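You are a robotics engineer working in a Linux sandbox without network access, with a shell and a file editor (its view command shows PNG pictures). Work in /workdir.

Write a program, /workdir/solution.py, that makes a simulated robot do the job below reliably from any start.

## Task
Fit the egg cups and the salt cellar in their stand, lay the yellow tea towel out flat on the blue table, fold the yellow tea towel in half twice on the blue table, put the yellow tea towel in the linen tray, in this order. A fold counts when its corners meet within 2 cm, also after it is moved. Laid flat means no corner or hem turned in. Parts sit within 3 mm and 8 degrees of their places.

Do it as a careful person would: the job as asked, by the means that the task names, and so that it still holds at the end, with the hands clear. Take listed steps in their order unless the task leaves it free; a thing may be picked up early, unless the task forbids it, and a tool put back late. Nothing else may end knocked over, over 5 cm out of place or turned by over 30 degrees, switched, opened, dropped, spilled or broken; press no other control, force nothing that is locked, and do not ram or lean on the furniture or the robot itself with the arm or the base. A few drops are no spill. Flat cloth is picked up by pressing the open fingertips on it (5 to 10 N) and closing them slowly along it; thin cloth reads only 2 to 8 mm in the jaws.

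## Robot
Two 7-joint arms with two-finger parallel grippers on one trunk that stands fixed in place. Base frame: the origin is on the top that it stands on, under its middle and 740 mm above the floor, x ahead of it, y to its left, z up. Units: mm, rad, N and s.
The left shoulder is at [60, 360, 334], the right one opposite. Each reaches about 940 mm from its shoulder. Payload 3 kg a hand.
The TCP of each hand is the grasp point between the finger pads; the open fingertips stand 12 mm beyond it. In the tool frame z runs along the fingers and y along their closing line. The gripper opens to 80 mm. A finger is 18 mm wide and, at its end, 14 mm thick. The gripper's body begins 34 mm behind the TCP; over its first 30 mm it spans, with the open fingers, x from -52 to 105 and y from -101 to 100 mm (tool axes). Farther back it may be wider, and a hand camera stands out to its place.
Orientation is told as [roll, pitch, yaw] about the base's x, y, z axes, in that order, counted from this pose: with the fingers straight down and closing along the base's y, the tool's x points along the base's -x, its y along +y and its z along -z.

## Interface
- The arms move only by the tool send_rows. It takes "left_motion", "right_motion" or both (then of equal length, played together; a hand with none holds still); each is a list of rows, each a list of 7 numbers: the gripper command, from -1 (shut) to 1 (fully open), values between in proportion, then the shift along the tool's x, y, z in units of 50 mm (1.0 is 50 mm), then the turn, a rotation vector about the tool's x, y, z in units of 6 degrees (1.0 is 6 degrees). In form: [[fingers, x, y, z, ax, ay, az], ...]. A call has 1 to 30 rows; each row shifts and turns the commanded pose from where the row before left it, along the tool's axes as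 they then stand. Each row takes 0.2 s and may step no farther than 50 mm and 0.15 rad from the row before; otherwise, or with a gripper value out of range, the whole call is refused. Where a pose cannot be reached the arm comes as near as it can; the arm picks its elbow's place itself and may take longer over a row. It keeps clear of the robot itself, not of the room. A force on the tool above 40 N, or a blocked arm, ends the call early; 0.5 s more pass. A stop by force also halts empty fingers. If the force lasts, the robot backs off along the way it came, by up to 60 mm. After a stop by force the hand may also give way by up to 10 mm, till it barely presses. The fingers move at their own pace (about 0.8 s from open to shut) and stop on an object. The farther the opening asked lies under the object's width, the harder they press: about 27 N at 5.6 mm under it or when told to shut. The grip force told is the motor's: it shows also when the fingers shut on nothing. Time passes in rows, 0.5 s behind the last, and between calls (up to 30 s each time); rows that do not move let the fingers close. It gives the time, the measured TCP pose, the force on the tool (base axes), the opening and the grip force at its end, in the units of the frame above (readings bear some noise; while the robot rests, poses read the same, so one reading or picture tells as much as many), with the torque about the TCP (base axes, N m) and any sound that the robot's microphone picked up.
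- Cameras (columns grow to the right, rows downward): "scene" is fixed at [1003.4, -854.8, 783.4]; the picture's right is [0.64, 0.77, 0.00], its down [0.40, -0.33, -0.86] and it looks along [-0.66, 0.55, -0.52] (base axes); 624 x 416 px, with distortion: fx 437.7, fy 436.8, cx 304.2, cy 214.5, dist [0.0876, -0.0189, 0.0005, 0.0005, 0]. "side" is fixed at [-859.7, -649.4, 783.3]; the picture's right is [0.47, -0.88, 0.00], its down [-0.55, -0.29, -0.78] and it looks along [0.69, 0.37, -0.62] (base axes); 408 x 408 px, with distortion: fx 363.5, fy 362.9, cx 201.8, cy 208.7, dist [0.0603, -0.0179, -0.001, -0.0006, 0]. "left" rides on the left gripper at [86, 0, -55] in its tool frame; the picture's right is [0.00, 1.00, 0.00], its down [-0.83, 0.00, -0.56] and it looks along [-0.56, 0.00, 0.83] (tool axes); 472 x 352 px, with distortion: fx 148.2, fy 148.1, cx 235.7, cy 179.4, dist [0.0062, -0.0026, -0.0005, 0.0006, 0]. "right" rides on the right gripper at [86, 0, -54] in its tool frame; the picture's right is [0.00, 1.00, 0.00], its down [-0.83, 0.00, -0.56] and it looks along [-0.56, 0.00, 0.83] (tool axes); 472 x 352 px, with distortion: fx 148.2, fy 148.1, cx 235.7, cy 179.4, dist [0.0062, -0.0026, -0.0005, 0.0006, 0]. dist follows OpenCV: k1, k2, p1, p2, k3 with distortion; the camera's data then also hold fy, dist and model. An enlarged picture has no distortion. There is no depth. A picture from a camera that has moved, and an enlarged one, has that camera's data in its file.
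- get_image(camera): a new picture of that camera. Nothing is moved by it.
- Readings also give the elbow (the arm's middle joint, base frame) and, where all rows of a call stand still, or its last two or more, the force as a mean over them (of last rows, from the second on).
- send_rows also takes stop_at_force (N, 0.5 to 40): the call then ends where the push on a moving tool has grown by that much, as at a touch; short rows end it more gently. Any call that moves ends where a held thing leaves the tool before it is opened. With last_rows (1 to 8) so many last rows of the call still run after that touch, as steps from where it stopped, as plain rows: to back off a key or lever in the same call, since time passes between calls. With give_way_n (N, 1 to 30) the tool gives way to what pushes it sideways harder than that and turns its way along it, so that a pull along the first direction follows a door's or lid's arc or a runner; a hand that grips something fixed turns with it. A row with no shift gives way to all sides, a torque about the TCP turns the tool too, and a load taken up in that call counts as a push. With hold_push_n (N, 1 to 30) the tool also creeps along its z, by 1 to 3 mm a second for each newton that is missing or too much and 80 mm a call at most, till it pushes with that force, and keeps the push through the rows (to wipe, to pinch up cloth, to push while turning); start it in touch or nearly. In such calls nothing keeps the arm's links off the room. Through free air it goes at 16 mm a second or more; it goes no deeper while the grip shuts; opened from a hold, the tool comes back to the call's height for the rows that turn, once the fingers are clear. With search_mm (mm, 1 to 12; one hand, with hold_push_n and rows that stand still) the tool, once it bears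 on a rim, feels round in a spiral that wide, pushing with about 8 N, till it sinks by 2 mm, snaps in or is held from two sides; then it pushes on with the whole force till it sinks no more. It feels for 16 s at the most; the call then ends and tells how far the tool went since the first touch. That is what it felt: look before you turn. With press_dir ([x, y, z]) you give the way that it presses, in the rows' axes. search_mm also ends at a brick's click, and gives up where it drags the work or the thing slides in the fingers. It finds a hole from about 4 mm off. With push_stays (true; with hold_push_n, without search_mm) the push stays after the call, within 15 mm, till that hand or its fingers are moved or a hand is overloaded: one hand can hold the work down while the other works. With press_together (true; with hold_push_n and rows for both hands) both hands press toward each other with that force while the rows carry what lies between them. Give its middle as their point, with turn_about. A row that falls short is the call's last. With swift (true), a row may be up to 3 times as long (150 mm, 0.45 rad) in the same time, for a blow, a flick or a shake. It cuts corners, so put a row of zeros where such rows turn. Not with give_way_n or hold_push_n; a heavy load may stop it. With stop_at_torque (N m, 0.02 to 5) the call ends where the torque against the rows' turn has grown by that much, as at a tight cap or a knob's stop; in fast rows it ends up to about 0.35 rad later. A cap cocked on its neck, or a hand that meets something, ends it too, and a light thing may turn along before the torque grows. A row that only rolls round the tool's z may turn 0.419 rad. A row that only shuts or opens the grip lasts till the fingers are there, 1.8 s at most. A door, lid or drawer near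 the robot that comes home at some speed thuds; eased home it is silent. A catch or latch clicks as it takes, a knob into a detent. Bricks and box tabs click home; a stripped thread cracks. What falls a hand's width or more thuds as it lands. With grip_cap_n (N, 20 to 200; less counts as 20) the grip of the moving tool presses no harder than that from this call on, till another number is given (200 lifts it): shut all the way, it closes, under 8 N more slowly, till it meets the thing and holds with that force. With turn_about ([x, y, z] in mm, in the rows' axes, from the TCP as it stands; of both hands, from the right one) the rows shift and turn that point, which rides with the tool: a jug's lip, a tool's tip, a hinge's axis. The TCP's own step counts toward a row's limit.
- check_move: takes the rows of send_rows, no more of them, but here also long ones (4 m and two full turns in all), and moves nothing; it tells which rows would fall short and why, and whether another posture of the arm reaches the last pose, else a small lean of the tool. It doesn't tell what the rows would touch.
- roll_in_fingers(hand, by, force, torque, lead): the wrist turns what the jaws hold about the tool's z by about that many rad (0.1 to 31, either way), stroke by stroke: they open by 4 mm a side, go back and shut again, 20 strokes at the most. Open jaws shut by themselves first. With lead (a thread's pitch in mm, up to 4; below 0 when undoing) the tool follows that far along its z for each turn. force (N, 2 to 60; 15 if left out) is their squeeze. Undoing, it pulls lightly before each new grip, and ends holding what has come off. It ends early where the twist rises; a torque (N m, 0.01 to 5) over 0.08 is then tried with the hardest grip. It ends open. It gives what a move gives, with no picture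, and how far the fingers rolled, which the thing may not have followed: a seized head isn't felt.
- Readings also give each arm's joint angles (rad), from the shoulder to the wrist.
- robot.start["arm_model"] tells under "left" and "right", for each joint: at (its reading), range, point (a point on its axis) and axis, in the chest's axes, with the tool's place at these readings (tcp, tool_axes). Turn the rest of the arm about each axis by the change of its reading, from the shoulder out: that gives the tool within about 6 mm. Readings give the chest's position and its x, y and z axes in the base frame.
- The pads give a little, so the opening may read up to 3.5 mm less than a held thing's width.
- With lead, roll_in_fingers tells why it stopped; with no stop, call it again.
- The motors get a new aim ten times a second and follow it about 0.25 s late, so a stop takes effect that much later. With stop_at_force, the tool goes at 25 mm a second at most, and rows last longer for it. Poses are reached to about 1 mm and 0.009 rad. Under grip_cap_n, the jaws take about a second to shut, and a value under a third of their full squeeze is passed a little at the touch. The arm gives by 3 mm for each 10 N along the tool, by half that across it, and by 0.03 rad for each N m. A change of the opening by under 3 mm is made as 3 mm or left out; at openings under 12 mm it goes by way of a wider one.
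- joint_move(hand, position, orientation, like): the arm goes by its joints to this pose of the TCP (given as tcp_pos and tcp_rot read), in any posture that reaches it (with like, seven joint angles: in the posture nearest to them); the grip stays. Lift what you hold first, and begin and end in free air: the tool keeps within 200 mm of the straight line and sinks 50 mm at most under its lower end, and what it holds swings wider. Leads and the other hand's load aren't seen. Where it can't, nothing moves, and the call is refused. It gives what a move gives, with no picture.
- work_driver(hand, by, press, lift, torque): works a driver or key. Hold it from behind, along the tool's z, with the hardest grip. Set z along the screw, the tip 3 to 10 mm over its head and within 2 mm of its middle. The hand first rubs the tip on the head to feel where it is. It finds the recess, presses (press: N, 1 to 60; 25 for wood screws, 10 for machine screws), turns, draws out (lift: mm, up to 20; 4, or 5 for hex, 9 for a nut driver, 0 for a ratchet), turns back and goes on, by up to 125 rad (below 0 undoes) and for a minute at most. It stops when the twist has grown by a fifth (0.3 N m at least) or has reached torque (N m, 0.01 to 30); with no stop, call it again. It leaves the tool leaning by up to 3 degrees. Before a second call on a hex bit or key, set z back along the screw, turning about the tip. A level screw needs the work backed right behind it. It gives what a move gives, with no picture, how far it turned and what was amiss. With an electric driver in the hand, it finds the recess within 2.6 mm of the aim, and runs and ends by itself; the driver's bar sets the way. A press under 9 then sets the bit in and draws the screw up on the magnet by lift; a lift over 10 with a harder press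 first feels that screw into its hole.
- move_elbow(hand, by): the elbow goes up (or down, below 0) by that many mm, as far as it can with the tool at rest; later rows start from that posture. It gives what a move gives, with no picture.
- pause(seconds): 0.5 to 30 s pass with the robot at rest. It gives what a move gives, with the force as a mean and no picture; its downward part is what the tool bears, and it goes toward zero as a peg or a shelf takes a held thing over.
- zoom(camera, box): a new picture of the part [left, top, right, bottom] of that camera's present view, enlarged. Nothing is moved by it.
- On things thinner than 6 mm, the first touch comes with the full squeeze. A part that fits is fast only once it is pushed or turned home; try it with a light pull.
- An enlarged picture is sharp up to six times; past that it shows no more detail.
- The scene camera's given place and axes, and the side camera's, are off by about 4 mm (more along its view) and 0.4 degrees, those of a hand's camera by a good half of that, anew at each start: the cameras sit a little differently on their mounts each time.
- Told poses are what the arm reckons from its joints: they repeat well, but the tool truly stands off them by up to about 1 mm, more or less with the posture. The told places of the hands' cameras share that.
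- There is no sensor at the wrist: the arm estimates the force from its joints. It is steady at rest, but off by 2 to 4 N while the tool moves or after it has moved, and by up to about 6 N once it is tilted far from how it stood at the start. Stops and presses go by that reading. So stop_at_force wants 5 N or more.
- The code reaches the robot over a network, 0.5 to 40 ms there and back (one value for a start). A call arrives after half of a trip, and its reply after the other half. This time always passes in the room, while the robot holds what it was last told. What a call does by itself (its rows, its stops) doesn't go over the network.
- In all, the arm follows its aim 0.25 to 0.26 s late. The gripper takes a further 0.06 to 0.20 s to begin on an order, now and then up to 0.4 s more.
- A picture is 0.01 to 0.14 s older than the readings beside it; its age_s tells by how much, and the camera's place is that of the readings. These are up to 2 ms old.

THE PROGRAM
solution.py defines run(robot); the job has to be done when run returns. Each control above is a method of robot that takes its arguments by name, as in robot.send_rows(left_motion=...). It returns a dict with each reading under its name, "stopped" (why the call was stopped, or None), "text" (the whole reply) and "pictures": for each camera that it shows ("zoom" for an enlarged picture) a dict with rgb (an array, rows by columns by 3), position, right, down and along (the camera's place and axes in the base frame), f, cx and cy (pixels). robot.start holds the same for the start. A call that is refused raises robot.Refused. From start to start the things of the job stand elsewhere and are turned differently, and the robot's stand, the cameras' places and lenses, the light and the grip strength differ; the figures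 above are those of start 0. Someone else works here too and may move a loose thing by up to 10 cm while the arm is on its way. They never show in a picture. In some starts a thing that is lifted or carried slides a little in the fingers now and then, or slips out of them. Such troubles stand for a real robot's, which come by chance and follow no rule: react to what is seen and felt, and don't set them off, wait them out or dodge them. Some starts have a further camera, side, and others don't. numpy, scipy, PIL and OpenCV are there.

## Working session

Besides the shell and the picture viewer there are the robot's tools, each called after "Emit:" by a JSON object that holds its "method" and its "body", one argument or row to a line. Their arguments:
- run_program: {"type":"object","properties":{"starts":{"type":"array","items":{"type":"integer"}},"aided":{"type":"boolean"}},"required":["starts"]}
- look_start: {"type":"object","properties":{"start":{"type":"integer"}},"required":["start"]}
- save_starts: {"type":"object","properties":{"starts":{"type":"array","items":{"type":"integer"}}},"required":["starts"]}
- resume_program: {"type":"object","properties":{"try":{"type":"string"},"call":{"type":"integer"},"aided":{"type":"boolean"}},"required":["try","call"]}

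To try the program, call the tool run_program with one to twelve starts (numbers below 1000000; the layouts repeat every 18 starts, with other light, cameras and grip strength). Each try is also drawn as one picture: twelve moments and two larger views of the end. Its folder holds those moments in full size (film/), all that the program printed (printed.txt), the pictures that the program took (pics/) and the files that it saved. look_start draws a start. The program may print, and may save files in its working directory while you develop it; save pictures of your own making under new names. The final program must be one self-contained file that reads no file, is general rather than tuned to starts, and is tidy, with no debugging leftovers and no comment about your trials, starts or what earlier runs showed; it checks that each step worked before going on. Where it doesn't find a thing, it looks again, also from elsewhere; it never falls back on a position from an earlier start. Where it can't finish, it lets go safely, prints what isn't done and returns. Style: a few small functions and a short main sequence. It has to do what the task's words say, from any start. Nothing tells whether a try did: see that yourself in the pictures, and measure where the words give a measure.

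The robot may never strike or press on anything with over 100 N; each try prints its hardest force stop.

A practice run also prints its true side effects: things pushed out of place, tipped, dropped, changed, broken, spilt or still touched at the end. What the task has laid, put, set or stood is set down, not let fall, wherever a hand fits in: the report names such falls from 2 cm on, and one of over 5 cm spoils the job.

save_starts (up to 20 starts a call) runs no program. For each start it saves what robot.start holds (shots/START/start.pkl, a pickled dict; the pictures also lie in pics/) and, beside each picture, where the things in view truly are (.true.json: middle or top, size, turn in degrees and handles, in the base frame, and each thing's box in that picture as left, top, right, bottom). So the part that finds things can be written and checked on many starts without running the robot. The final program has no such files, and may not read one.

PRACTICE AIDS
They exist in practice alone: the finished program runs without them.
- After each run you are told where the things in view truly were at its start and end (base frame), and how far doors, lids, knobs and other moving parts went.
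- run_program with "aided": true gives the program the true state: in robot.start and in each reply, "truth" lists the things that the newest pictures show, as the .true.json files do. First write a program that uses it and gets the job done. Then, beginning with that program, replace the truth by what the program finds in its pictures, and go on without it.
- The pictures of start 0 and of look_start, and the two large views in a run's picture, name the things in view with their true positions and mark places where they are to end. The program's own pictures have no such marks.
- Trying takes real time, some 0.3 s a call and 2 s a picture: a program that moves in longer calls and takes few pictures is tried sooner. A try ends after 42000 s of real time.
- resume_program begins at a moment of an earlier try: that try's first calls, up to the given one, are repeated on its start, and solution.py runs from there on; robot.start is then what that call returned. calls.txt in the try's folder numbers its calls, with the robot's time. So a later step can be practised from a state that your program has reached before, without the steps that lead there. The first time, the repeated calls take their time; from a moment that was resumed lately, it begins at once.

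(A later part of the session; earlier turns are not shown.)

```bash
cd /workdir/dev && wc -l parts/*.py *.py && cat parts/a_motion.py parts/b_arm.py
```

```text
   227 parts/a_motion.py
    99 parts/b_arm.py
   130 parts/c_vision.py
   124 parts/d_table.py
   134 parts/e1_reach.py
   131 parts/e2_parts.py
   217 parts/e3_fit.py
    66 parts/f1_tray.py
   509 parts/f2_towel.py
    73 parts/g_main.py
    10 cat.py
    38 clothdev.py
    19 cupdev.py
    18 cv.py
    67 devlib.py
    27 e1.py
    28 e10.py
    28 e11.py
    33 e12.py
    46 e13.py
    54 e14.py
    47 e15.py
    26 e16.py
    23 e17.py
    25 e18.py
    10 e19.py
    17 e2.py
    47 e20.py
    25 e21.py
    43 e22.py
    20 e23.py
     5 e24.py
    25 e25.py
    37 e26.py
    45 e27.py
    35 e28.py
    19 e29.py
    17 e3.py
    11 e30.py
    27 e31.py
    28 e32.py
    21 e33.py
    30 e4.py
    81 e5.py
    33 e6.py
    24 e7.py
    34 e8.py
    26 e9.py
     1 k.py
    27 lay.py
    14 ld.py
    72 lib0.py
    15 m1.py
    45 mock.py
    18 mont.py
    11 o.py
     4 p_common.py
    10 pat.py
    34 place.py
    12 resume.py
     6 sub.py
    32 sweep.py
     6 sweep2.py
     8 t1.py
    10 t10.py
    10 t11.py
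    12 t12.py
     7 t13.py
    15 t14.py
    10 t16.py
    18 t17.py
     5 t18.py
     3 t19.py
    12 t2.py
     9 t3.py
    22 t4.py
     8 t5.py
    16 t6.py
    17 t7.py
    12 t8.py
    15 t9.py
     9 t9b.py
    19 t_col.py
    12 t_h.py
    23 t_ik.py
    20 t_o.py
    10 t_v.py
    21 tv.py
    25 util.py
    74 x_common.py
   157 y_common.py
    27 z_common.py
  3772 total
import contextlib
import itertools

import cv2
import numpy as np
from scipy import ndimage, optimize
from scipy.spatial.transform import Rotation

HANDS = ("left", "right")
OTHER = {"left": "right", "right": "left"}
SHOULDER = {"left": np.array([60.0, 360.0, 334.0]), "right": np.array([60.0, -360.0, 334.0])}
SIDE = {"left": 1.0, "right": -1.0}
DOWN = np.diag([-1.0, 1.0, -1.0])
UP = np.array([0.0, 0.0, 1.0])
QUARTERS = np.array([(-1, 1), (1, 1), (1, -1), (-1, -1)], float)


class Trouble(Exception):
    """A step did not work."""


# ---------------------------------------------------------------- geometry

def unit(v):
    v = np.asarray(v, float)
    return v / np.maximum(np.linalg.norm(v, axis=-1, keepdims=True), 1e-9)


def length(v):
    return np.linalg.norm(v, axis=-1)


def heading(angle):
    return np.stack([np.cos(angle), np.sin(angle)], -1)


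def angle_of(v):
    return np.arctan2(v[..., 1], v[..., 0])


def across(v):
    """The vector turned a quarter turn to the left."""
    return np.stack([-v[..., 1], v[..., 0]], -1)


def lifted(xy, z=0.0):
    xy = np.asarray(xy, float)
    return np.concatenate([xy, np.broadcast_to(np.asarray(z, float)[..., None], xy[..., :1].shape)], -1)


def turned(v, angle):
    return np.asarray(v, float) @ np.array([heading(angle), across(heading(angle))])


def lattice(low, high, step):
    return np.dstack(np.meshgrid(*[np.arange(a, b, step) for a, b in zip(low, high)], indexing="ij"))


def wrap(angle, near=0.0, period=2 * np.pi):
    return (angle - near + period / 2) % period + near - period / 2


def pose(xy, z, yaw, lean=(0.0, 0.0)):
    """A hand's pose: the TCP, the heading of its camera, and the way its fingers lean (rad)."""
    return np.array([xy[0], xy[1], z, yaw, lean[0], lean[1]], float)


def shifted(p, dx=0.0, dy=0.0, dz=0.0):
    return p + np.array([dx, dy, dz, 0.0, 0.0, 0.0])


def axes_of(p):
    """The tool's axes, as columns, of one pose or of several."""
    _, _, _, yaw, lean_x, lean_y = np.reshape(p, (-1, 6)).T
    turn = Rotation.from_rotvec(np.c_[lean_y, -lean_x, 0 * yaw]) * Rotation.from_rotvec(yaw[:, None] * UP)
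    return (turn.as_matrix() @ DOWN).reshape(*np.shape(p)[:-1], 3, 3)


def bearing(hand, xy):
    """The direction of a point as seen from an arm's foot."""
    return wrap(angle_of(np.asarray(xy)[..., :2] - SHOULDER[hand][:2]), -0.7)


def wrist_yaw(hand, xy, yaw):
    """The yaw, give or take whole turns, that lies within the wrist's range at that point."""
    return wrap(yaw, bearing(hand, xy) - 0.785 * SIDE[hand])


# ---------------------------------------------------------------- the robot

class Rig:
    """The robot, with the poses and openings that its hands were last told."""

    def __init__(self, robot):
        self.robot = robot
        self.state = robot.start
        self.aim = {h: self.measured(h, bearing(h, self.state[h + "_tcp_pos"]) - 0.785 * SIDE[h]) for h in HANDS}
        self.opening = {h: min(self.width(h), 80.0) if self.width(h) > 15 else 0.0 for h in HANDS}
        self.camera_error = {h: np.zeros(2) for h in HANDS}

    def call(self, name, **arguments):
        try:
            reply = getattr(self.robot, name)(**arguments)
        except self.robot.Refused as refusal:
            raise Trouble(f"{name} was refused: {refusal}") from refusal
        if "left_tcp_pos" in reply:
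            self.state = reply
        return reply

    def measured(self, hand, near=None):
        axes = Rotation.from_euler("xyz", self.state[hand + "_tcp_rot"]).as_matrix() @ DOWN
        lean = unit(axes[:2, 2]) * np.arctan2(length(axes[:2, 2]), -axes[2, 2])
        twist = axes_of(pose((0, 0), 0, 0, lean)).T @ axes
        yaw = wrap(np.arctan2(twist[0, 1], twist[0, 0]), self.aim[hand][3] if near is None else near)
        return np.array([*self.state[hand + "_tcp_pos"], yaw, *lean])

    def width(self, hand):
        return self.state[hand + "_width"]

    def force(self, hand):
        return np.array(self.state[hand + "_wrist_force"])

    def holds(self, hand, force=1.0):
        return self.opening[hand] == 0 and self.width(hand) > 1.2 and self.state[hand + "_grip_force"] > force

    def track(self, paths, step, turn=0.14):
        """The poses, one for each row, by which the hands go through their paths in step with each other."""
        track = {h: [self.aim[h]] for h in paths}
        for goals in zip(*paths.values()):
            legs = {h: g - track[h][-1] for h, g in zip(paths, goals)}
            count = max(max(length(d[:3]) / step, length(d[3:]) / turn) for d in legs.values())
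            shares = np.linspace(0, 1, max(1, int(np.ceil(count - 1e-6))) + 1)[1:, None]
            for h, d in legs.items():
                track[h] += list(track[h][-1] + shares * d)
        return {h: np.array(poses[1:]) for h, poses in track.items()}

    def rows(self, track):
        rows = {}
        for h, poses in track.items():
            poses = np.vstack([self.aim[h], poses])
            axes = axes_of(poses)
            back = axes[:-1].transpose(0, 2, 1)
            shifts = (back @ np.diff(poses[:, :3], axis=0)[..., None])[..., 0] / 50
            turns = Rotation.from_matrix(back @ axes[1:]).as_rotvec() / np.radians(6)
            rows[h + "_motion"] = np.c_[np.full(len(shifts), self.opening[h] / 40 - 1), shifts, turns].tolist()
        return rows

    def misses(self, track):
        """How far the hands are from each row of a track."""
        return np.max([length(poses[:, :3] - self.state[h + "_tcp_pos"]) for h, poses in track.items()], axis=0)

    def move(self, paths, step=48.0, **options):
        """Takes each hand through its list of poses. Tells why it stopped early, else None."""
        track = self.track(paths, step)
        for first in range(0, len(self.misses(track)), 30):
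            part = {h: poses[first:first + 30] for h, poses in track.items()}
            reply = self.call("send_rows", **self.rows(part), **options)
            allowed = 2.5 if any("short" in key or "reach" in key for key in reply) else 9.0
            why = reply["stopped"] or ("a row fell short" if self.misses(part)[-1] > allowed else None)
            for h, poses in part.items():
                self.aim[h] = self.measured(h, (self.aim[h][3] + poses[-1, 3]) / 2) if why else poses[-1]
            if why:
                return why
        return None

    def go(self, paths, step=48.0):
        """Like move, but sees to it that the hands arrive."""
        track = self.track(paths, step)
        for _ in range(5):
            why = self.move(track, step)
            if why and "short" not in why and "left the tool" not in why:
                raise Trouble(why)
            misses = self.misses(track)
            if misses[-1] < 4:
                return
            self.aim.update({h: self.measured(h) for h in track})
            track = {h: poses[min(misses.argmin() + 1, len(poses) - 1):] for h, poses in track.items()}
        raise Trouble("a hand cannot get to its place")

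    def shift(self, hands, dx=0.0, dy=0.0, dz=0.0, step=48.0):
        self.go({h: [shifted(self.aim[h], dx, dy, dz)] for h in hands}, step)

    def rise(self, hands, dz, step=14.0):
        """Lifts hands off what they pressed on; that may take more than one try."""
        goals = {h: [shifted(self.aim[h], dz=dz)] for h in hands}
        if self.move(goals, step) and self.move(goals, step):
            self.go(goals, step)

    def press(self, hands, depth=2.3):
        """Lowers hands in small steps, till the arms give by that much; each millimetre is about 2 N."""
        def given(h):
            return self.measured(h)[2] - self.aim[h][2]

        wanted = {h: depth + np.clip(given(h), -1.0, 0.8) for h in hands}
        for _ in range(12):
            steps = {h: np.clip(wanted[h] - given(h), 0, 1.5) for h in hands}
            if max(steps.values()) < 0.4 or self.move({h: [shifted(self.aim[h], dz=-d)] for h, d in steps.items()}):
                return

    def raise_elbows(self, hands=HANDS):
        """Brings back up the elbows that have swung out to a side."""
        for h in hands:
            elbow = (self.state[h + "_elbow"] - SHOULDER[h])[:2]
            if abs(across(heading(bearing(h, self.aim[h]))) @ elbow) > 35:
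                self.call("move_elbow", hand=h, by=200)

    def jaws(self, openings, drift=None, **options):
        """Takes the fingers through lists of openings; the hands drift by so much for each millimetre of these."""
        rows = {h: [] for h in openings}
        for h, widths in openings.items():
            for width in widths:
                shift = drift[h] * (width - self.opening[h]) if drift else np.zeros(3)
                rows[h].append([float(width) / 40 - 1, *(shift @ axes_of(self.aim[h]) / 50).tolist(), 0, 0, 0])
                self.opening[h], self.aim[h] = float(width), shifted(self.aim[h], *shift)
        why = self.call("send_rows", **{h + "_motion": r for h, r in rows.items()}, **options)["stopped"]
        if why:
            self.aim.update({h: self.measured(h) for h in rows})
        return why

    def can(self, paths):
        try:
            return "short" not in self.call("check_move", **self.rows(self.track(paths, 400.0, 1.2)))["text"]
        except Trouble:
            return False

    def grip(self, hands, opening, **options):
        return self.jaws({h: [opening] for h in hands}, **options)


# ---------------------------------------------------------------- the arms' postures

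JOINT_LOW = np.array([-2.862, -1.728, -2.862, 0.105, -2.862, -0.576, -3.648])
JOINT_HIGH = np.array([2.862, 1.728, 2.862, 3.037, 2.862, 3.124, 2.077])
UPPER_ARM, FOREARM, KINK, WRIST, HAND = 316.0, 384.0, 82.5, 88.0, 207.0

# Balls that cover the gripper's body, its cameras and its open fingers: tool x, y, z and radius.
HAND_BALLS = np.array([(0, y, -62, 33) for y in (-70, -35, 0, 35, 70)]
                      + [(-34, 0, -52, 24), (88, 0, -56, 26), (50, 0, -80, 20), (0, 0, -115, 46)]
                      + [(0, y, -120, 28) for y in (-62, 62)]
                      + [(0, y, z, 12) for y in (-38, 38) for z in (-22, 0)], float)
# Balls that cover the mast, its bracket and the arms' feet: base x, y, z and radius.
MAST_BALLS = np.array([(10 - 0.21 * z, 0, z, 24) for z in range(130, 1100, 40)]
                      + [(x, 0, 92, 35) for x in (-88, -45, 0, 42)] + [(0, 0, 22, 48)], float)
FOOT_BALLS = np.array([(0, 0, z, 62) for z in (90, 140, 190, 240)]
                      + [(0, 0, 25, 74), (-60, 0, 70, 72), (-90, 50, 0, 55), (-90, -50, 0, 55)], float)


def dot(a, b):
    return (a * b).sum(-1, keepdims=True)


def postures(hand, poses, last_joint):
    """The joint angles that reach the poses with those angles of the last joint: four ways each, NaN for none."""
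    mirror = np.array([1.0, -SIDE[hand], 1.0])
    axes = axes_of(poses)
    q7 = np.asarray(last_joint, float)[:, None, None, None]
    along = (axes[..., 2] * mirror)[..., None, None, None, :]
    out = (-axes[..., 0] * mirror)[..., None, None, None, :] * np.cos(q7) \
        - SIDE[hand] * (axes[..., 1] * mirror)[..., None, None, None, :] * np.sin(q7)
    span = ((poses[..., :3] - SHOULDER[hand]) * mirror)[..., None, None, None, :] - HAND * along - WRIST * out
    upper, lower = np.hypot(UPPER_ARM, KINK), np.hypot(FOREARM, KINK)
    with np.errstate(invalid="ignore"):
        q4 = np.arctan(KINK / UPPER_ARM) + np.arctan(KINK / FOREARM) \
            + np.arccos((dot(span, span) - upper ** 2 - lower ** 2) / (2 * upper * lower))
        ahead = FOREARM + UPPER_ARM * np.cos(q4) + KINK * np.sin(q4)
        q6 = np.arctan2(dot(span, out), dot(span, along)) + np.array([1.0, -1.0])[:, None, None] \
            * np.arccos(ahead / np.hypot(dot(span, out), dot(span, along)))
    fore = along * np.cos(q6) + out * np.sin(q6)
    under = (span - ahead * fore) / (KINK * np.cos(q4) - KINK - UPPER_ARM * np.sin(q4))
    arm = fore * np.cos(q4) - under * np.sin(q4)
    hinge = np.cross(fore, under)
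    knuckle = np.cross(out, along)
    q5 = np.arctan2(dot(np.cross(hinge, knuckle), fore), dot(hinge, knuckle))
    flip = np.array([1.0, -1.0])[:, None]
    q2 = flip * np.arccos(np.clip(arm[..., 2:], -1, 1))
    q1 = np.arctan2(flip * arm[..., 1:2], flip * arm[..., :1])
    pivot = np.concatenate([-np.sin(q1), np.cos(q1), 0 * q1], -1)
    q3 = np.arctan2(dot(np.cross(pivot, hinge), arm), dot(pivot, hinge))
    joints = np.concatenate(np.broadcast_arrays(q1, q2, q3, q4, q5, wrap(q6, 1.3), q7), -1)
    return joints.reshape(*np.shape(poses)[:-1], -1, 7)


def links(hand, joints):
    """An arm in its postures: the TCP, the tool's axes, and balls that cover it from the shoulder to the wrist."""
    q = np.moveaxis(np.asarray(joints, float), -1, 0)[..., None]
    c, s, mirror = np.cos(q), np.sin(q), np.array([1.0, -SIDE[hand], 1.0])
    radial = np.concatenate([c[0], s[0], 0 * c[0]], -1)
    pivot = np.cross(UP, radial)
    arm = UP * c[1] + radial * s[1]
    hinge = pivot * c[2] + np.cross(arm, pivot) * s[2]
    front = np.cross(hinge, arm)
    fore, under = arm * c[3] + front * s[3], front * c[3] - arm * s[3]
    knuckle = hinge * c[4] + np.cross(fore, hinge) * s[4]
    below = np.cross(knuckle, fore)
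    along, out = fore * c[5] + below * s[5], fore * s[5] - below * c[5]
    axes = np.stack([knuckle * s[6] - out * c[6], -SIDE[hand] * (knuckle * c[6] + out * s[6]), along], -1)
    elbow = UPPER_ARM * arm + KINK * front
    wrist = elbow - KINK * under + FOREARM * fore
    flange = wrist + WRIST * out
    centres, radii = zip(
        (70 * pivot, 60), (-70 * pivot, 60), (90 * arm, 58), (160 * arm, 58), (235 * arm + 15 * front, 60),
        (elbow + 52 * hinge, 58), (elbow - 52 * hinge, 58), (wrist - 300 * fore + 15 * under, 60),
        (wrist - 230 * fore, 56), (wrist - 160 * fore + 60 * knuckle, 40), (wrist - 95 * fore + 85 * knuckle, 36),
        (wrist + 75 * knuckle, 54), (wrist, 52), (flange - 35 * along, 48), (flange + 30 * along, 48))
    return ((flange + HAND * along) * mirror + SHOULDER[hand], axes * mirror[:, None],
            lifted(np.stack(centres, -2) * mirror + SHOULDER[hand], radii))


def hand_balls(tcp, axes):
    return lifted(tcp[..., None, :] + HAND_BALLS[:, :3] @ np.swapaxes(axes, -1, -2), HAND_BALLS[:, 3])


def arm_balls(hand, joints):
    tcp, axes, balls = links(hand, joints)
    return np.concatenate([balls, hand_balls(tcp, axes)], -2)


def gap(balls, others):
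    """The least distance between two sets of balls."""
    a, b = balls[..., :3], others[..., :3]
    squared = dot(a, a) + np.swapaxes(dot(b, b), -1, -2) - 2 * a @ np.swapaxes(b, -1, -2)
    return (np.sqrt(np.maximum(squared, 0)) - balls[..., 3:] - np.swapaxes(others[..., 3:], -1, -2)).min((-1, -2))


def foot_balls(hand):
    return FOOT_BALLS + [*SHOULDER[hand][:2], 0.0, 0.0]
```

```bash
cd /workdir/dev && cat parts/c_vision.py parts/d_table.py parts/e1_reach.py
```

```text
# ---------------------------------------------------------------- pictures

CAMERA_PLACE = np.array([86.0, 0.0, -55.0])
CAMERA_AXES = np.array([[0.0, 1.0, 0.0], [-0.83, 0.0, -0.56], [-0.56, 0.0, 0.83]])


class View:
    """A picture, as brightness, warmth (red over blue) and yellowness (green over the two), all logarithmic."""

    def __init__(self, picture, state, hand=None):
        self.position = np.array(picture["position"], float)
        self.axes = np.array([picture[key] for key in ("right", "down", "along")], float)
        self.matrix = np.array([picture["f"], picture.get("fy", picture["f"]), picture["cx"], picture["cy"]])
        self.dist = np.array(picture.get("dist", np.zeros(5)), float)
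        red, green, blue = np.moveaxis(np.log(picture["rgb"] + np.float32(6)), -1, 0)
        self.colour = np.dstack([(red + green + blue) / 3, red - blue, 2 * green - red - blue]).astype(np.float32)
        self.size = np.array(red.shape[::-1])
        self.nearness = self.hiding(state, hand)

    def pixels(self, points):
        local = (np.asarray(points, float) - self.position) @ self.axes.T
        flat = local[..., :2] / np.maximum(local[..., 2:], 1e-3)
        r2 = np.minimum(dot(flat, flat), 6.0)
        return flat * (1 + self.dist[0] * r2 + self.dist[1] * r2 ** 2) * self.matrix[:2] + self.matrix[2:]

    def hiding(self, state, hand):
        """For each pixel, one over the distance of the arm or the mast that it shows."""
        balls = [arm_balls(h, state[h + "_joint angles"])[:-len(HAND_BALLS) - 2 if h == hand else None] for h in HANDS]
        balls = np.vstack(balls + [MAST_BALLS] + [foot_balls(h) for h in HANDS])
        grid = np.dstack(np.meshgrid(*[np.arange(0, n, 4.0) + 1.5 for n in self.size]))
        rays = unit(lifted((grid - self.matrix[2:]) / self.matrix[:2], 1.0) @ self.axes)
        way = balls[:, :3] - self.position
        hits = rays @ way.T > np.sqrt(np.maximum(length(way) ** 2 - balls[:, 3] ** 2, 1.0))
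        nearness = (hits / np.maximum(length(way) - balls[:, 3] / 2, 1.0)).max(-1)
        if hand:
            x, y, z = np.moveaxis(rays @ Rotation.from_euler("xyz", state[hand + "_tcp_rot"]).as_matrix() @ DOWN, -1, 0)
            nearness[(-x > 1.05 * z) & (abs(y) < -0.8 * x) | (-x > 2.0 * z)] = 1.0
        return cv2.resize(nearness.astype(np.float32), tuple(self.size), interpolation=cv2.INTER_LINEAR)

    def sample(self, points):
        """The colours at a grid of points, and which of them can be seen."""
        at = np.clip(self.pixels(points), -9, 9999).astype(np.float32).reshape(len(points), -1, 2)
        colour = cv2.remap(self.colour, at, None, cv2.INTER_LINEAR, borderMode=cv2.BORDER_REPLICATE)
        nearness = cv2.remap(self.nearness, at, None, cv2.INTER_LINEAR, borderValue=1.0).reshape(points.shape[:-1])
        return colour.reshape(points.shape), nearness * length(points - self.position) < 1


def zoomed(rig, camera, pixels, size):
    """A picture that is enlarged to those pixels of a camera's view."""
    pixels = np.clip(pixels, 0, size)
    half = np.clip(size * max(np.ptp(pixels, axis=0) / size) / 2 + size / 100, size / 12, size / 2)
    middle = np.clip((pixels.min(0) + pixels.max(0)) / 2, half, size - half)
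    picture = rig.call("zoom", camera=camera, box=np.r_[middle - half, middle + half].round().tolist())["pictures"]["zoom"]
    return View(picture, rig.state, camera if camera in HANDS else None)


def look(rig, hand, points=None):
    """A picture by a hand's camera: whole, or enlarged to the given points."""
    if points is None:
        return View(rig.call("get_image", camera=hand)["pictures"][hand], rig.state, hand)
    lens, tool = rig.robot.start["pictures"][hand], rig.measured(hand)
    local = ((points - tool[:3]) @ axes_of(tool) - CAMERA_PLACE) @ CAMERA_AXES.T
    pixels = local[:, :2] / np.maximum(local[:, 2:], 1.0) * lens["f"] + [lens["cx"], lens["cy"]]
    return zoomed(rig, hand, pixels, np.array(lens["rgb"].shape[1::-1]))


def fixed_views(rig, points):
    """Pictures by the cameras that are fixed in the room, enlarged to the given points."""
    views = []
    for camera in set(rig.robot.start["pictures"]) - set(HANDS):
        lens = View(rig.robot.start["pictures"][camera], rig.state)
        views.append(zoomed(rig, camera, lens.pixels(points), lens.size))
    return views


def inside(points, centre, angle, half):
    """How far points lie inside a rectangle."""
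    return (half - abs(turned(points - centre, -angle))).min(-1)


class Box:
    """A rectangular thing: its half sides, the heights of its rim, and whether it is warmer than what is round it."""

    def __init__(self, half, heights, warm):
        self.half, self.heights, self.sign = np.array(half), heights, 1.0 if warm else -1.0
        self.step = self.half.min() / 16
        self.normals = np.repeat([(1.0, 0.0), (0.0, 1.0), (-1.0, 0.0), (0.0, -1.0)], 30, axis=0)
        self.outline = (self.normals + across(self.normals) * np.tile(np.linspace(-0.85, 0.85, 30), 4)[:, None]) * self.half

    def edges(self, views, centre, angle, width):
        """How plainly its edges show at that place, and what share of them is in view."""
        points, normals = centre + turned(self.outline, angle), turned(self.normals, angle)
        probes = points[:, None] + normals[:, None] * width * np.array([-1.5, -1, -0.5, 0.5, 1, 1.5])[:, None]
        total, counts = 0.0, 0
        for view in views:
            facing = dot(view.position[:2] - points, normals) > 0
            colour, seen = view.sample(lifted(probes, np.where(facing, *self.heights)))
            total += (seen.all(1) * np.tanh(self.sign * (colour[:, :3, 1] - colour[:, 3:, 1]).mean(1) / 0.6)).sum()
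            counts += seen.all(1)
        return total / max(counts.sum(), 40), (counts > 0).mean()

    def fit(self, views, centre, angle):
        """Its middle and its turn, from a near guess, and how plainly it shows there."""
        size = self.half.mean()
        place = np.r_[centre, angle * size]
        for width in self.step * np.array([1.2, 0.35]):
            place = optimize.minimize(
                lambda v: -self.edges(views, v[:2], v[2] / size, width)[0], place, method="Nelder-Mead",
                options={"initial_simplex": place + np.eye(4, 3) * width, "xatol": width / 20, "fatol": 1e-3}).x
        plain, share = self.edges(views, place[:2], place[2] / size, self.step)
        return place[:2], place[2] / size, plain * min(1.0, share / 0.5)

    def find(self, views, allowed):
        """Like fit, without a guess. allowed tells at which points, and with which turn, its middle may be."""
        grid = lattice((-800, -1100), (1300, 1100), self.step)
        samples = [view.sample(lifted(grid, self.heights[1])) for view in views]
        warmth = sum(seen * np.clip((colour[..., 1] - 0.15) / 0.2, -1, 1) for colour, seen in samples)
        warmth = (self.sign * warmth / np.sqrt(np.maximum(sum(seen for _, seen in samples), 1))).astype(np.float32)
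        reach = (int(length(self.half) / self.step) + 5) * self.step
        patch = lattice((-reach, -reach), (reach + 1, reach + 1), self.step)
        found = []
        for angle in np.radians(np.arange(-90, 90 if np.ptp(self.half) else 0, 4.0)):
            depth = inside(patch, 0.0, angle, self.half) / self.step
            kernel = np.select([depth > 3, depth > -3], [0.25, np.clip(2 * depth, -1, 1)]).astype(np.float32)
            score = np.where(allowed(grid, angle), cv2.filter2D(warmth, -1, kernel, borderType=cv2.BORDER_CONSTANT), -np.inf)
            found.append((score.max(), *grid.reshape(-1, 2)[score.argmax()], angle))
        _, x, y, angle = max(found)
        return self.fit(views, (x, y), angle)


# ---------------------------------------------------------------- the table

TABLE_HALF = np.array([375.0, 625.0])
TRAY_HALF = np.array([162.5, 117.5])
TABLE = Box(TABLE_HALF, (-25.0, 0.0), False)
TRAY = Box(TRAY_HALF, (12.0, 30.0), True)
STAND = Box((66.0, 66.0), (0.0, 16.0), True)


def tip_drop(p):
    """How far the fingertips stand under the TCP."""
    return 12 * np.cos(length(p[..., 4:])) + 9 * np.sin(abs(dot(p[..., 4:], heading(p[..., 3]))[..., 0]))


def strain(hand, poses):
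    """By how much poses leave the arm too folded, too stretched, or with its elbow far behind the shoulder."""
    along = axes_of(poses)[..., 2]
    flange = poses[..., :3] - HAND * along - SHOULDER[hand]
    wrist = flange - WRIST * unit(flange - dot(flange, along) * along)
    span = length(wrist)
    bend = np.arccos(np.clip((span ** 2 + 327 ** 2 - 393 ** 2) / (654 * span), -1, 1))
    elbow = 327 * np.cos(np.arctan2(wrist[..., 2], length(wrist[..., :2])) + bend)
    return np.maximum(0, np.maximum(236 - span, span - 675)) + np.maximum(0, -110 - elbow)


class Table:
    """The blue table, with a frame of its own: x toward its front edge, y along it to the left."""

    def __init__(self, centre, angle):
        self.centre, self.angle = np.asarray(centre, float), angle
        self.axes = np.array([heading(angle), across(heading(angle))])
        self.obstacles = MAST_BALLS
        self.tray = self.stand = None
        self.eased = 0.0

    def at(self, xy):
        return self.centre + np.asarray(xy, float) @ self.axes

    def of(self, point):
        return (np.asarray(point, float)[..., :2] - self.centre) @ self.axes.T

    def pose(self, hand, xy, z, yaw, free=False):
        """A pose that leans no more than the arm needs: along its heading or, if free, along the arm."""
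        xy = self.at(xy)
        yaw = wrist_yaw(hand, xy, yaw + self.angle)
        leans = np.arange(-0.62 - min(z, 200) / 500, 0.36 + min(z, 400) / 450, 0.02).round(2)
        leans = np.r_[0.0, leans]
        poses = np.tile(pose(xy, z, yaw), (len(leans), 1))
        poses[:, 4:] = leans[:, None] * heading(bearing(hand, xy) if free else yaw)
        crowding = np.maximum(0, 8 - gap(hand_balls(poses[:, :3], axes_of(poses)), self.obstacles))
        return poses[np.argmin(strain(hand, poses) + 3 * crowding + 10 * abs(leans))]

    def facing(self, hand, xy, yaw):
        """Of the two headings along a line, the one that suits the arm and turns the hand toward the other."""
        def cost(y):
            return strain(hand, self.pose(hand, xy, 15, y)) + abs(wrap(y + SIDE[hand] * np.pi / 2))
        return min((yaw, yaw + np.pi), key=cost)

    def pair(self, centre, span, z, turn=0.0):
        """Poses of the hands face to face: side by side, or after a quarter turn with the left one nearer."""
        way = heading(np.pi / 2 + turn) * span / 2
        poses = {h: self.pose(h, centre + SIDE[h] * way, z, turn - SIDE[h] * np.pi / 2, z > 100) for h in HANDS}
        return {h: p if span > 260 or p[4:].any() else np.r_[p[:4], 0.08 * heading(p[3])] for h, p in poses.items()}


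def find_table(rig):
    """The table, on which both arms stand, and the tray on it."""
    views = [View(picture, rig.state, name if name in HANDS else None) for name, picture in rig.robot.start["pictures"].items()]
    centre, angle, _ = TABLE.find(views, lambda grid, angle: np.minimum(
        *[inside(SHOULDER[h][:2], grid, angle, TABLE_HALF) for h in HANDS]) > 20)
    table = Table(centre, angle)
    centre, angle, _ = TRAY.find(views, lambda grid, _: inside(table.of(grid), 0, 0, TABLE_HALF) > 100)
    table.tray = table.of(centre), wrap(angle - table.angle, 0, np.pi)
    return table


def follow(rig, pairs, step=48.0):
    rig.go({h: [pair[h] for pair in pairs] for h in pairs[0]}, step)


def lift(rig, table, hands, z, step=48.0):
    """Takes hands straight up, if they are lower than that."""
    low = [h for h in hands if rig.aim[h][2] < z - 1]
    poses = {h: table.pose(h, table.of(rig.aim[h]), z, rig.aim[h][3] - table.angle) for h in low}
    if low:
        rig.go({h: [np.r_[p[:3], rig.aim[h][3], p[4:]]] for h, p in poses.items()}, step)


def swing(rig, hand, goal, radius, z):
    """Takes a hand to a pose on an arc round its own foot."""
    start = rig.aim[hand]
    first, last = bearing(hand, start), bearing(hand, goal)
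    shares = np.linspace(0, 1, int(abs(last - first) / 0.45) + 2)[1:-1]
    lean = np.clip((z - 450) / 550, 0, 0.55)
    arc = [pose(SHOULDER[hand][:2] + heading(b) * radius, z, start[3] + (goal[3] - start[3]) * k, heading(b) * lean)
           for k, b in zip(shares, first + (last - first) * shares)]
    rig.go({hand: arc + [goal]})
    rig.raise_elbows([hand])


def top_view(views, points):
    """The colours at a grid of points, each from the views that look down on it most steeply, less the table's."""
    total, weights = 0.0, 1e-12
    for view in views:
        colour, seen = view.sample(points)
        if seen.sum() > 50:
            bare = seen & (colour[..., 1] < np.percentile(colour[seen, 1], 15) + 0.1)
            weight = seen * unit(view.position - points)[..., 2] ** 12
            total, weights = total + weight[..., None] * (colour - np.median(colour[bare], axis=0)), weights + weight
    return (total / np.atleast_3d(weights) + np.zeros(points.shape)).astype(np.float32), weights > 1e-9


def disc(radius):
    return cv2.getStructuringElement(cv2.MORPH_ELLIPSE, (2 * radius + 1, 2 * radius + 1))


def main_part(mask, weights):
    """The connected part of a mask that has the most weight, with its holes filled."""
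    labels, count = ndimage.label(mask)
    if not count:
        return mask > 0
    return ndimage.binary_fill_holes(labels == 1 + np.argmax(ndimage.sum(weights, labels, range(1, count + 1))))


# ---------------------------------------------------------------- finding ways for an arm

YAWS = np.radians(np.arange(0, 360, 15.0))
RESTS = {"left": ((130.0, 380.0), 400.0, -np.pi / 2), "right": ((-30.0, -850.0), 460.0, -2.0)}


def joints_of(rig, hand):
    return np.array(rig.state[hand + "_joint angles"])


def awkwardness(joints):
    """A cost for postures that are twisted or near the ends of the joints' ranges."""
    room = np.minimum(joints - JOINT_LOW, JOINT_HIGH - joints)
    return 4 * abs(joints[..., 2]) + 2 * abs(joints[..., 4]) + 300 * (np.maximum(0, 0.3 - room) ** 2).sum(-1)


class Space:
    """The room that one arm has, with the other one in a given posture and with things on the table."""

    def __init__(self, table, hand, other_joints, things=()):
        self.table, self.hand = table, hand
        self.feet = np.vstack([foot_balls(h) for h in HANDS] + [(*SHOULDER[h][:2], 60.0, 98.0) for h in HANDS])
        other = arm_balls(OTHER[hand], other_joints) + [0, 0, 0, 26]
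        self.fixed = np.vstack([table.obstacles, other, *things])

    def clearance(self, joints, floor=0.0):
        """How near the arm comes, in these postures, to anything; the walls behind the table included."""
        balls = arm_balls(self.hand, joints)
        walls = ((TABLE_HALF + [110, 45] - self.table.of(balls) * [-1, 1]).min(-1) - balls[..., 3]).min(-1)
        top = (balls[..., :-4, 2] - balls[..., :-4, 3]).min(-1) - floor
        return np.min([gap(balls[..., 2:, :], self.fixed), gap(balls[..., 9:, :], self.feet), walls, top,
                       gap(balls[..., 11:, :], balls[..., :4, :])], axis=0)

    def best_postures(self, ways):
        """For each list of poses: the best posture for the first, from which the others can follow, and its cost."""
        last_joint = np.linspace(JOINT_LOW[6] + 0.1, JOINT_HIGH[6] - 0.1, max(56, 1500 // len(ways)))
        joints = postures(self.hand, ways, last_joint).swapaxes(1, 2)
        able = ((joints > JOINT_LOW + 0.05) & (joints < JOINT_HIGH - 0.05)).all((2, 3)) & (abs(joints[..., 2]) < 1.2).all(2)
        costs = np.full(able.shape, np.inf)
        crowding = np.maximum(0, 24 - self.clearance(joints[able])) ** 2 / 10
        costs[able] = (awkwardness(joints[able]) + crowding).max(-1)
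        return joints[np.arange(len(ways)), costs.argmin(-1), 0], costs.min(-1)

    def over(self, xy, z, yaw):
        """A posture with the hand pointing down over a point of the table's frame, and its cost."""
        joints, costs = self.best_postures(np.array([[pose(self.table.at(xy), z, y)] for y in YAWS]))
        best = np.argmin(costs + 8 * abs(wrap(YAWS - yaw - self.table.angle)))
        return joints[best], costs[best]

    def way(self, start, goal, attempt=0):
        """Postures that lead from one to another with the hand high, pointing down and clear of everything; or None."""
        ends = np.array([start, goal])
        places, rooms = links(self.hand, ends)[0], self.clearance(ends, 45.0)

        def free(first, second, count=14):
            joints = np.linspace(first, second, count)
            tcp, axes, _ = links(self.hand, joints)
            wanted = np.minimum(22, (rooms - 4 + length(tcp[..., None, :] - places) / 8).min(-1))
            high = tcp[..., 2] > np.minimum(155, (places[:, 2] - 6 + length(tcp[..., None, :] - places) / 12).min(-1))
            return ((self.clearance(joints, 45.0) > wanted) & (axes[..., 2, 2] < -0.5) & high).all(0)

        if not attempt and free(start, goal, 30):
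            return [goal]
        random = np.random.default_rng(attempt)
        for spread in (0.4, 0.7, 1.0):
            vias = start + (goal - start) * random.uniform(-0.1, 1.1, (1200, 1))
            vias += random.normal(size=vias.shape) * [1, 1, 0.7, 1, 0.7, 1, 1] * random.uniform(0.2, 1, (1200, 1)) * spread
            vias = np.clip(vias, JOINT_LOW + 0.1, JOINT_HIGH - 0.1)
            vias = vias[free(vias, vias, 1)][:250]
            pairs = itertools.product(vias[free(start, vias)][:60], vias[free(vias, goal)][:60])
            for first, second in sorted(pairs, key=lambda w: length(np.diff([start, *w, goal], axis=0)).sum())[:300]:
                if free(first, second, 20) and free(start, first, 30) and free(second, goal, 30):
                    return [first, second, goal][int(np.array_equal(first, second)):]
        return None


def present_space(rig, table, hand):
    return Space(table, hand, joints_of(rig, OTHER[hand]))


def step_to(rig, hand, joints, splits=2):
    """Takes an arm to a posture by its joints, in several legs if need be. Tells whether it got there."""
    tcp, axes, _ = links(hand, joints)
    angles = Rotation.from_matrix(axes @ DOWN).as_euler("xyz")
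    try:
        reply = rig.call("joint_move", hand=hand, position=tcp.tolist(), orientation=angles.tolist(), like=joints.tolist())
    except Trouble:
        halfway = (joints_of(rig, hand) + joints) / 2
        return splits > 0 and step_to(rig, hand, halfway, splits - 1) and step_to(rig, hand, joints, splits - 1)
    rig.aim[hand] = rig.measured(hand, bearing(hand, tcp) - 0.785 * SIDE[hand])
    return length(rig.aim[hand][:3] - tcp) < 10


def travel(rig, table, hand, goal):
    """Takes an arm to a posture. Tells whether there was a way."""
    for attempt in range(3):
        way = present_space(rig, table, hand).way(joints_of(rig, hand), goal, attempt)
        if way is None or all(step_to(rig, hand, joints) for joints in way):
            return way is not None
    return False


def hover(rig, table, hand, xy, z, yaw):
    """Takes a hand, pointing down, over a point of the table's frame. Tells whether there was room for it."""
    joints, cost = present_space(rig, table, hand).over(xy, z, yaw)
    return cost < 20 and travel(rig, table, hand, joints)


def straighten(rig, table, hand):
    """Brings an arm whose elbow has wandered back into its best posture."""
    if abs(joints_of(rig, hand)[2]) > 0.3:
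        joints, costs = present_space(rig, table, hand).best_postures(rig.aim[hand][None, None])
        if costs[0] < 60:
            travel(rig, table, hand, joints[0])


def rest_posture(table, hand):
    return Space(table, hand, np.zeros(7)).over(*RESTS[hand])[0]


def rest(rig, table, hand):
    """Takes an arm out of the other's way."""
    goal = rest_posture(table, hand)
    for _ in range(3):
        if length(joints_of(rig, hand) - goal) < 0.2 or travel(rig, table, hand, goal):
            return
        rig.move({hand: [shifted(rig.aim[hand], *(-40 * axes_of(rig.aim[hand])[:, 2]))]})
    raise Trouble(f"the {hand} arm finds no way to its rest")


def pitched(xy, z, yaw, pitch):
    return pose(xy, z, yaw, pitch * heading(yaw))
```

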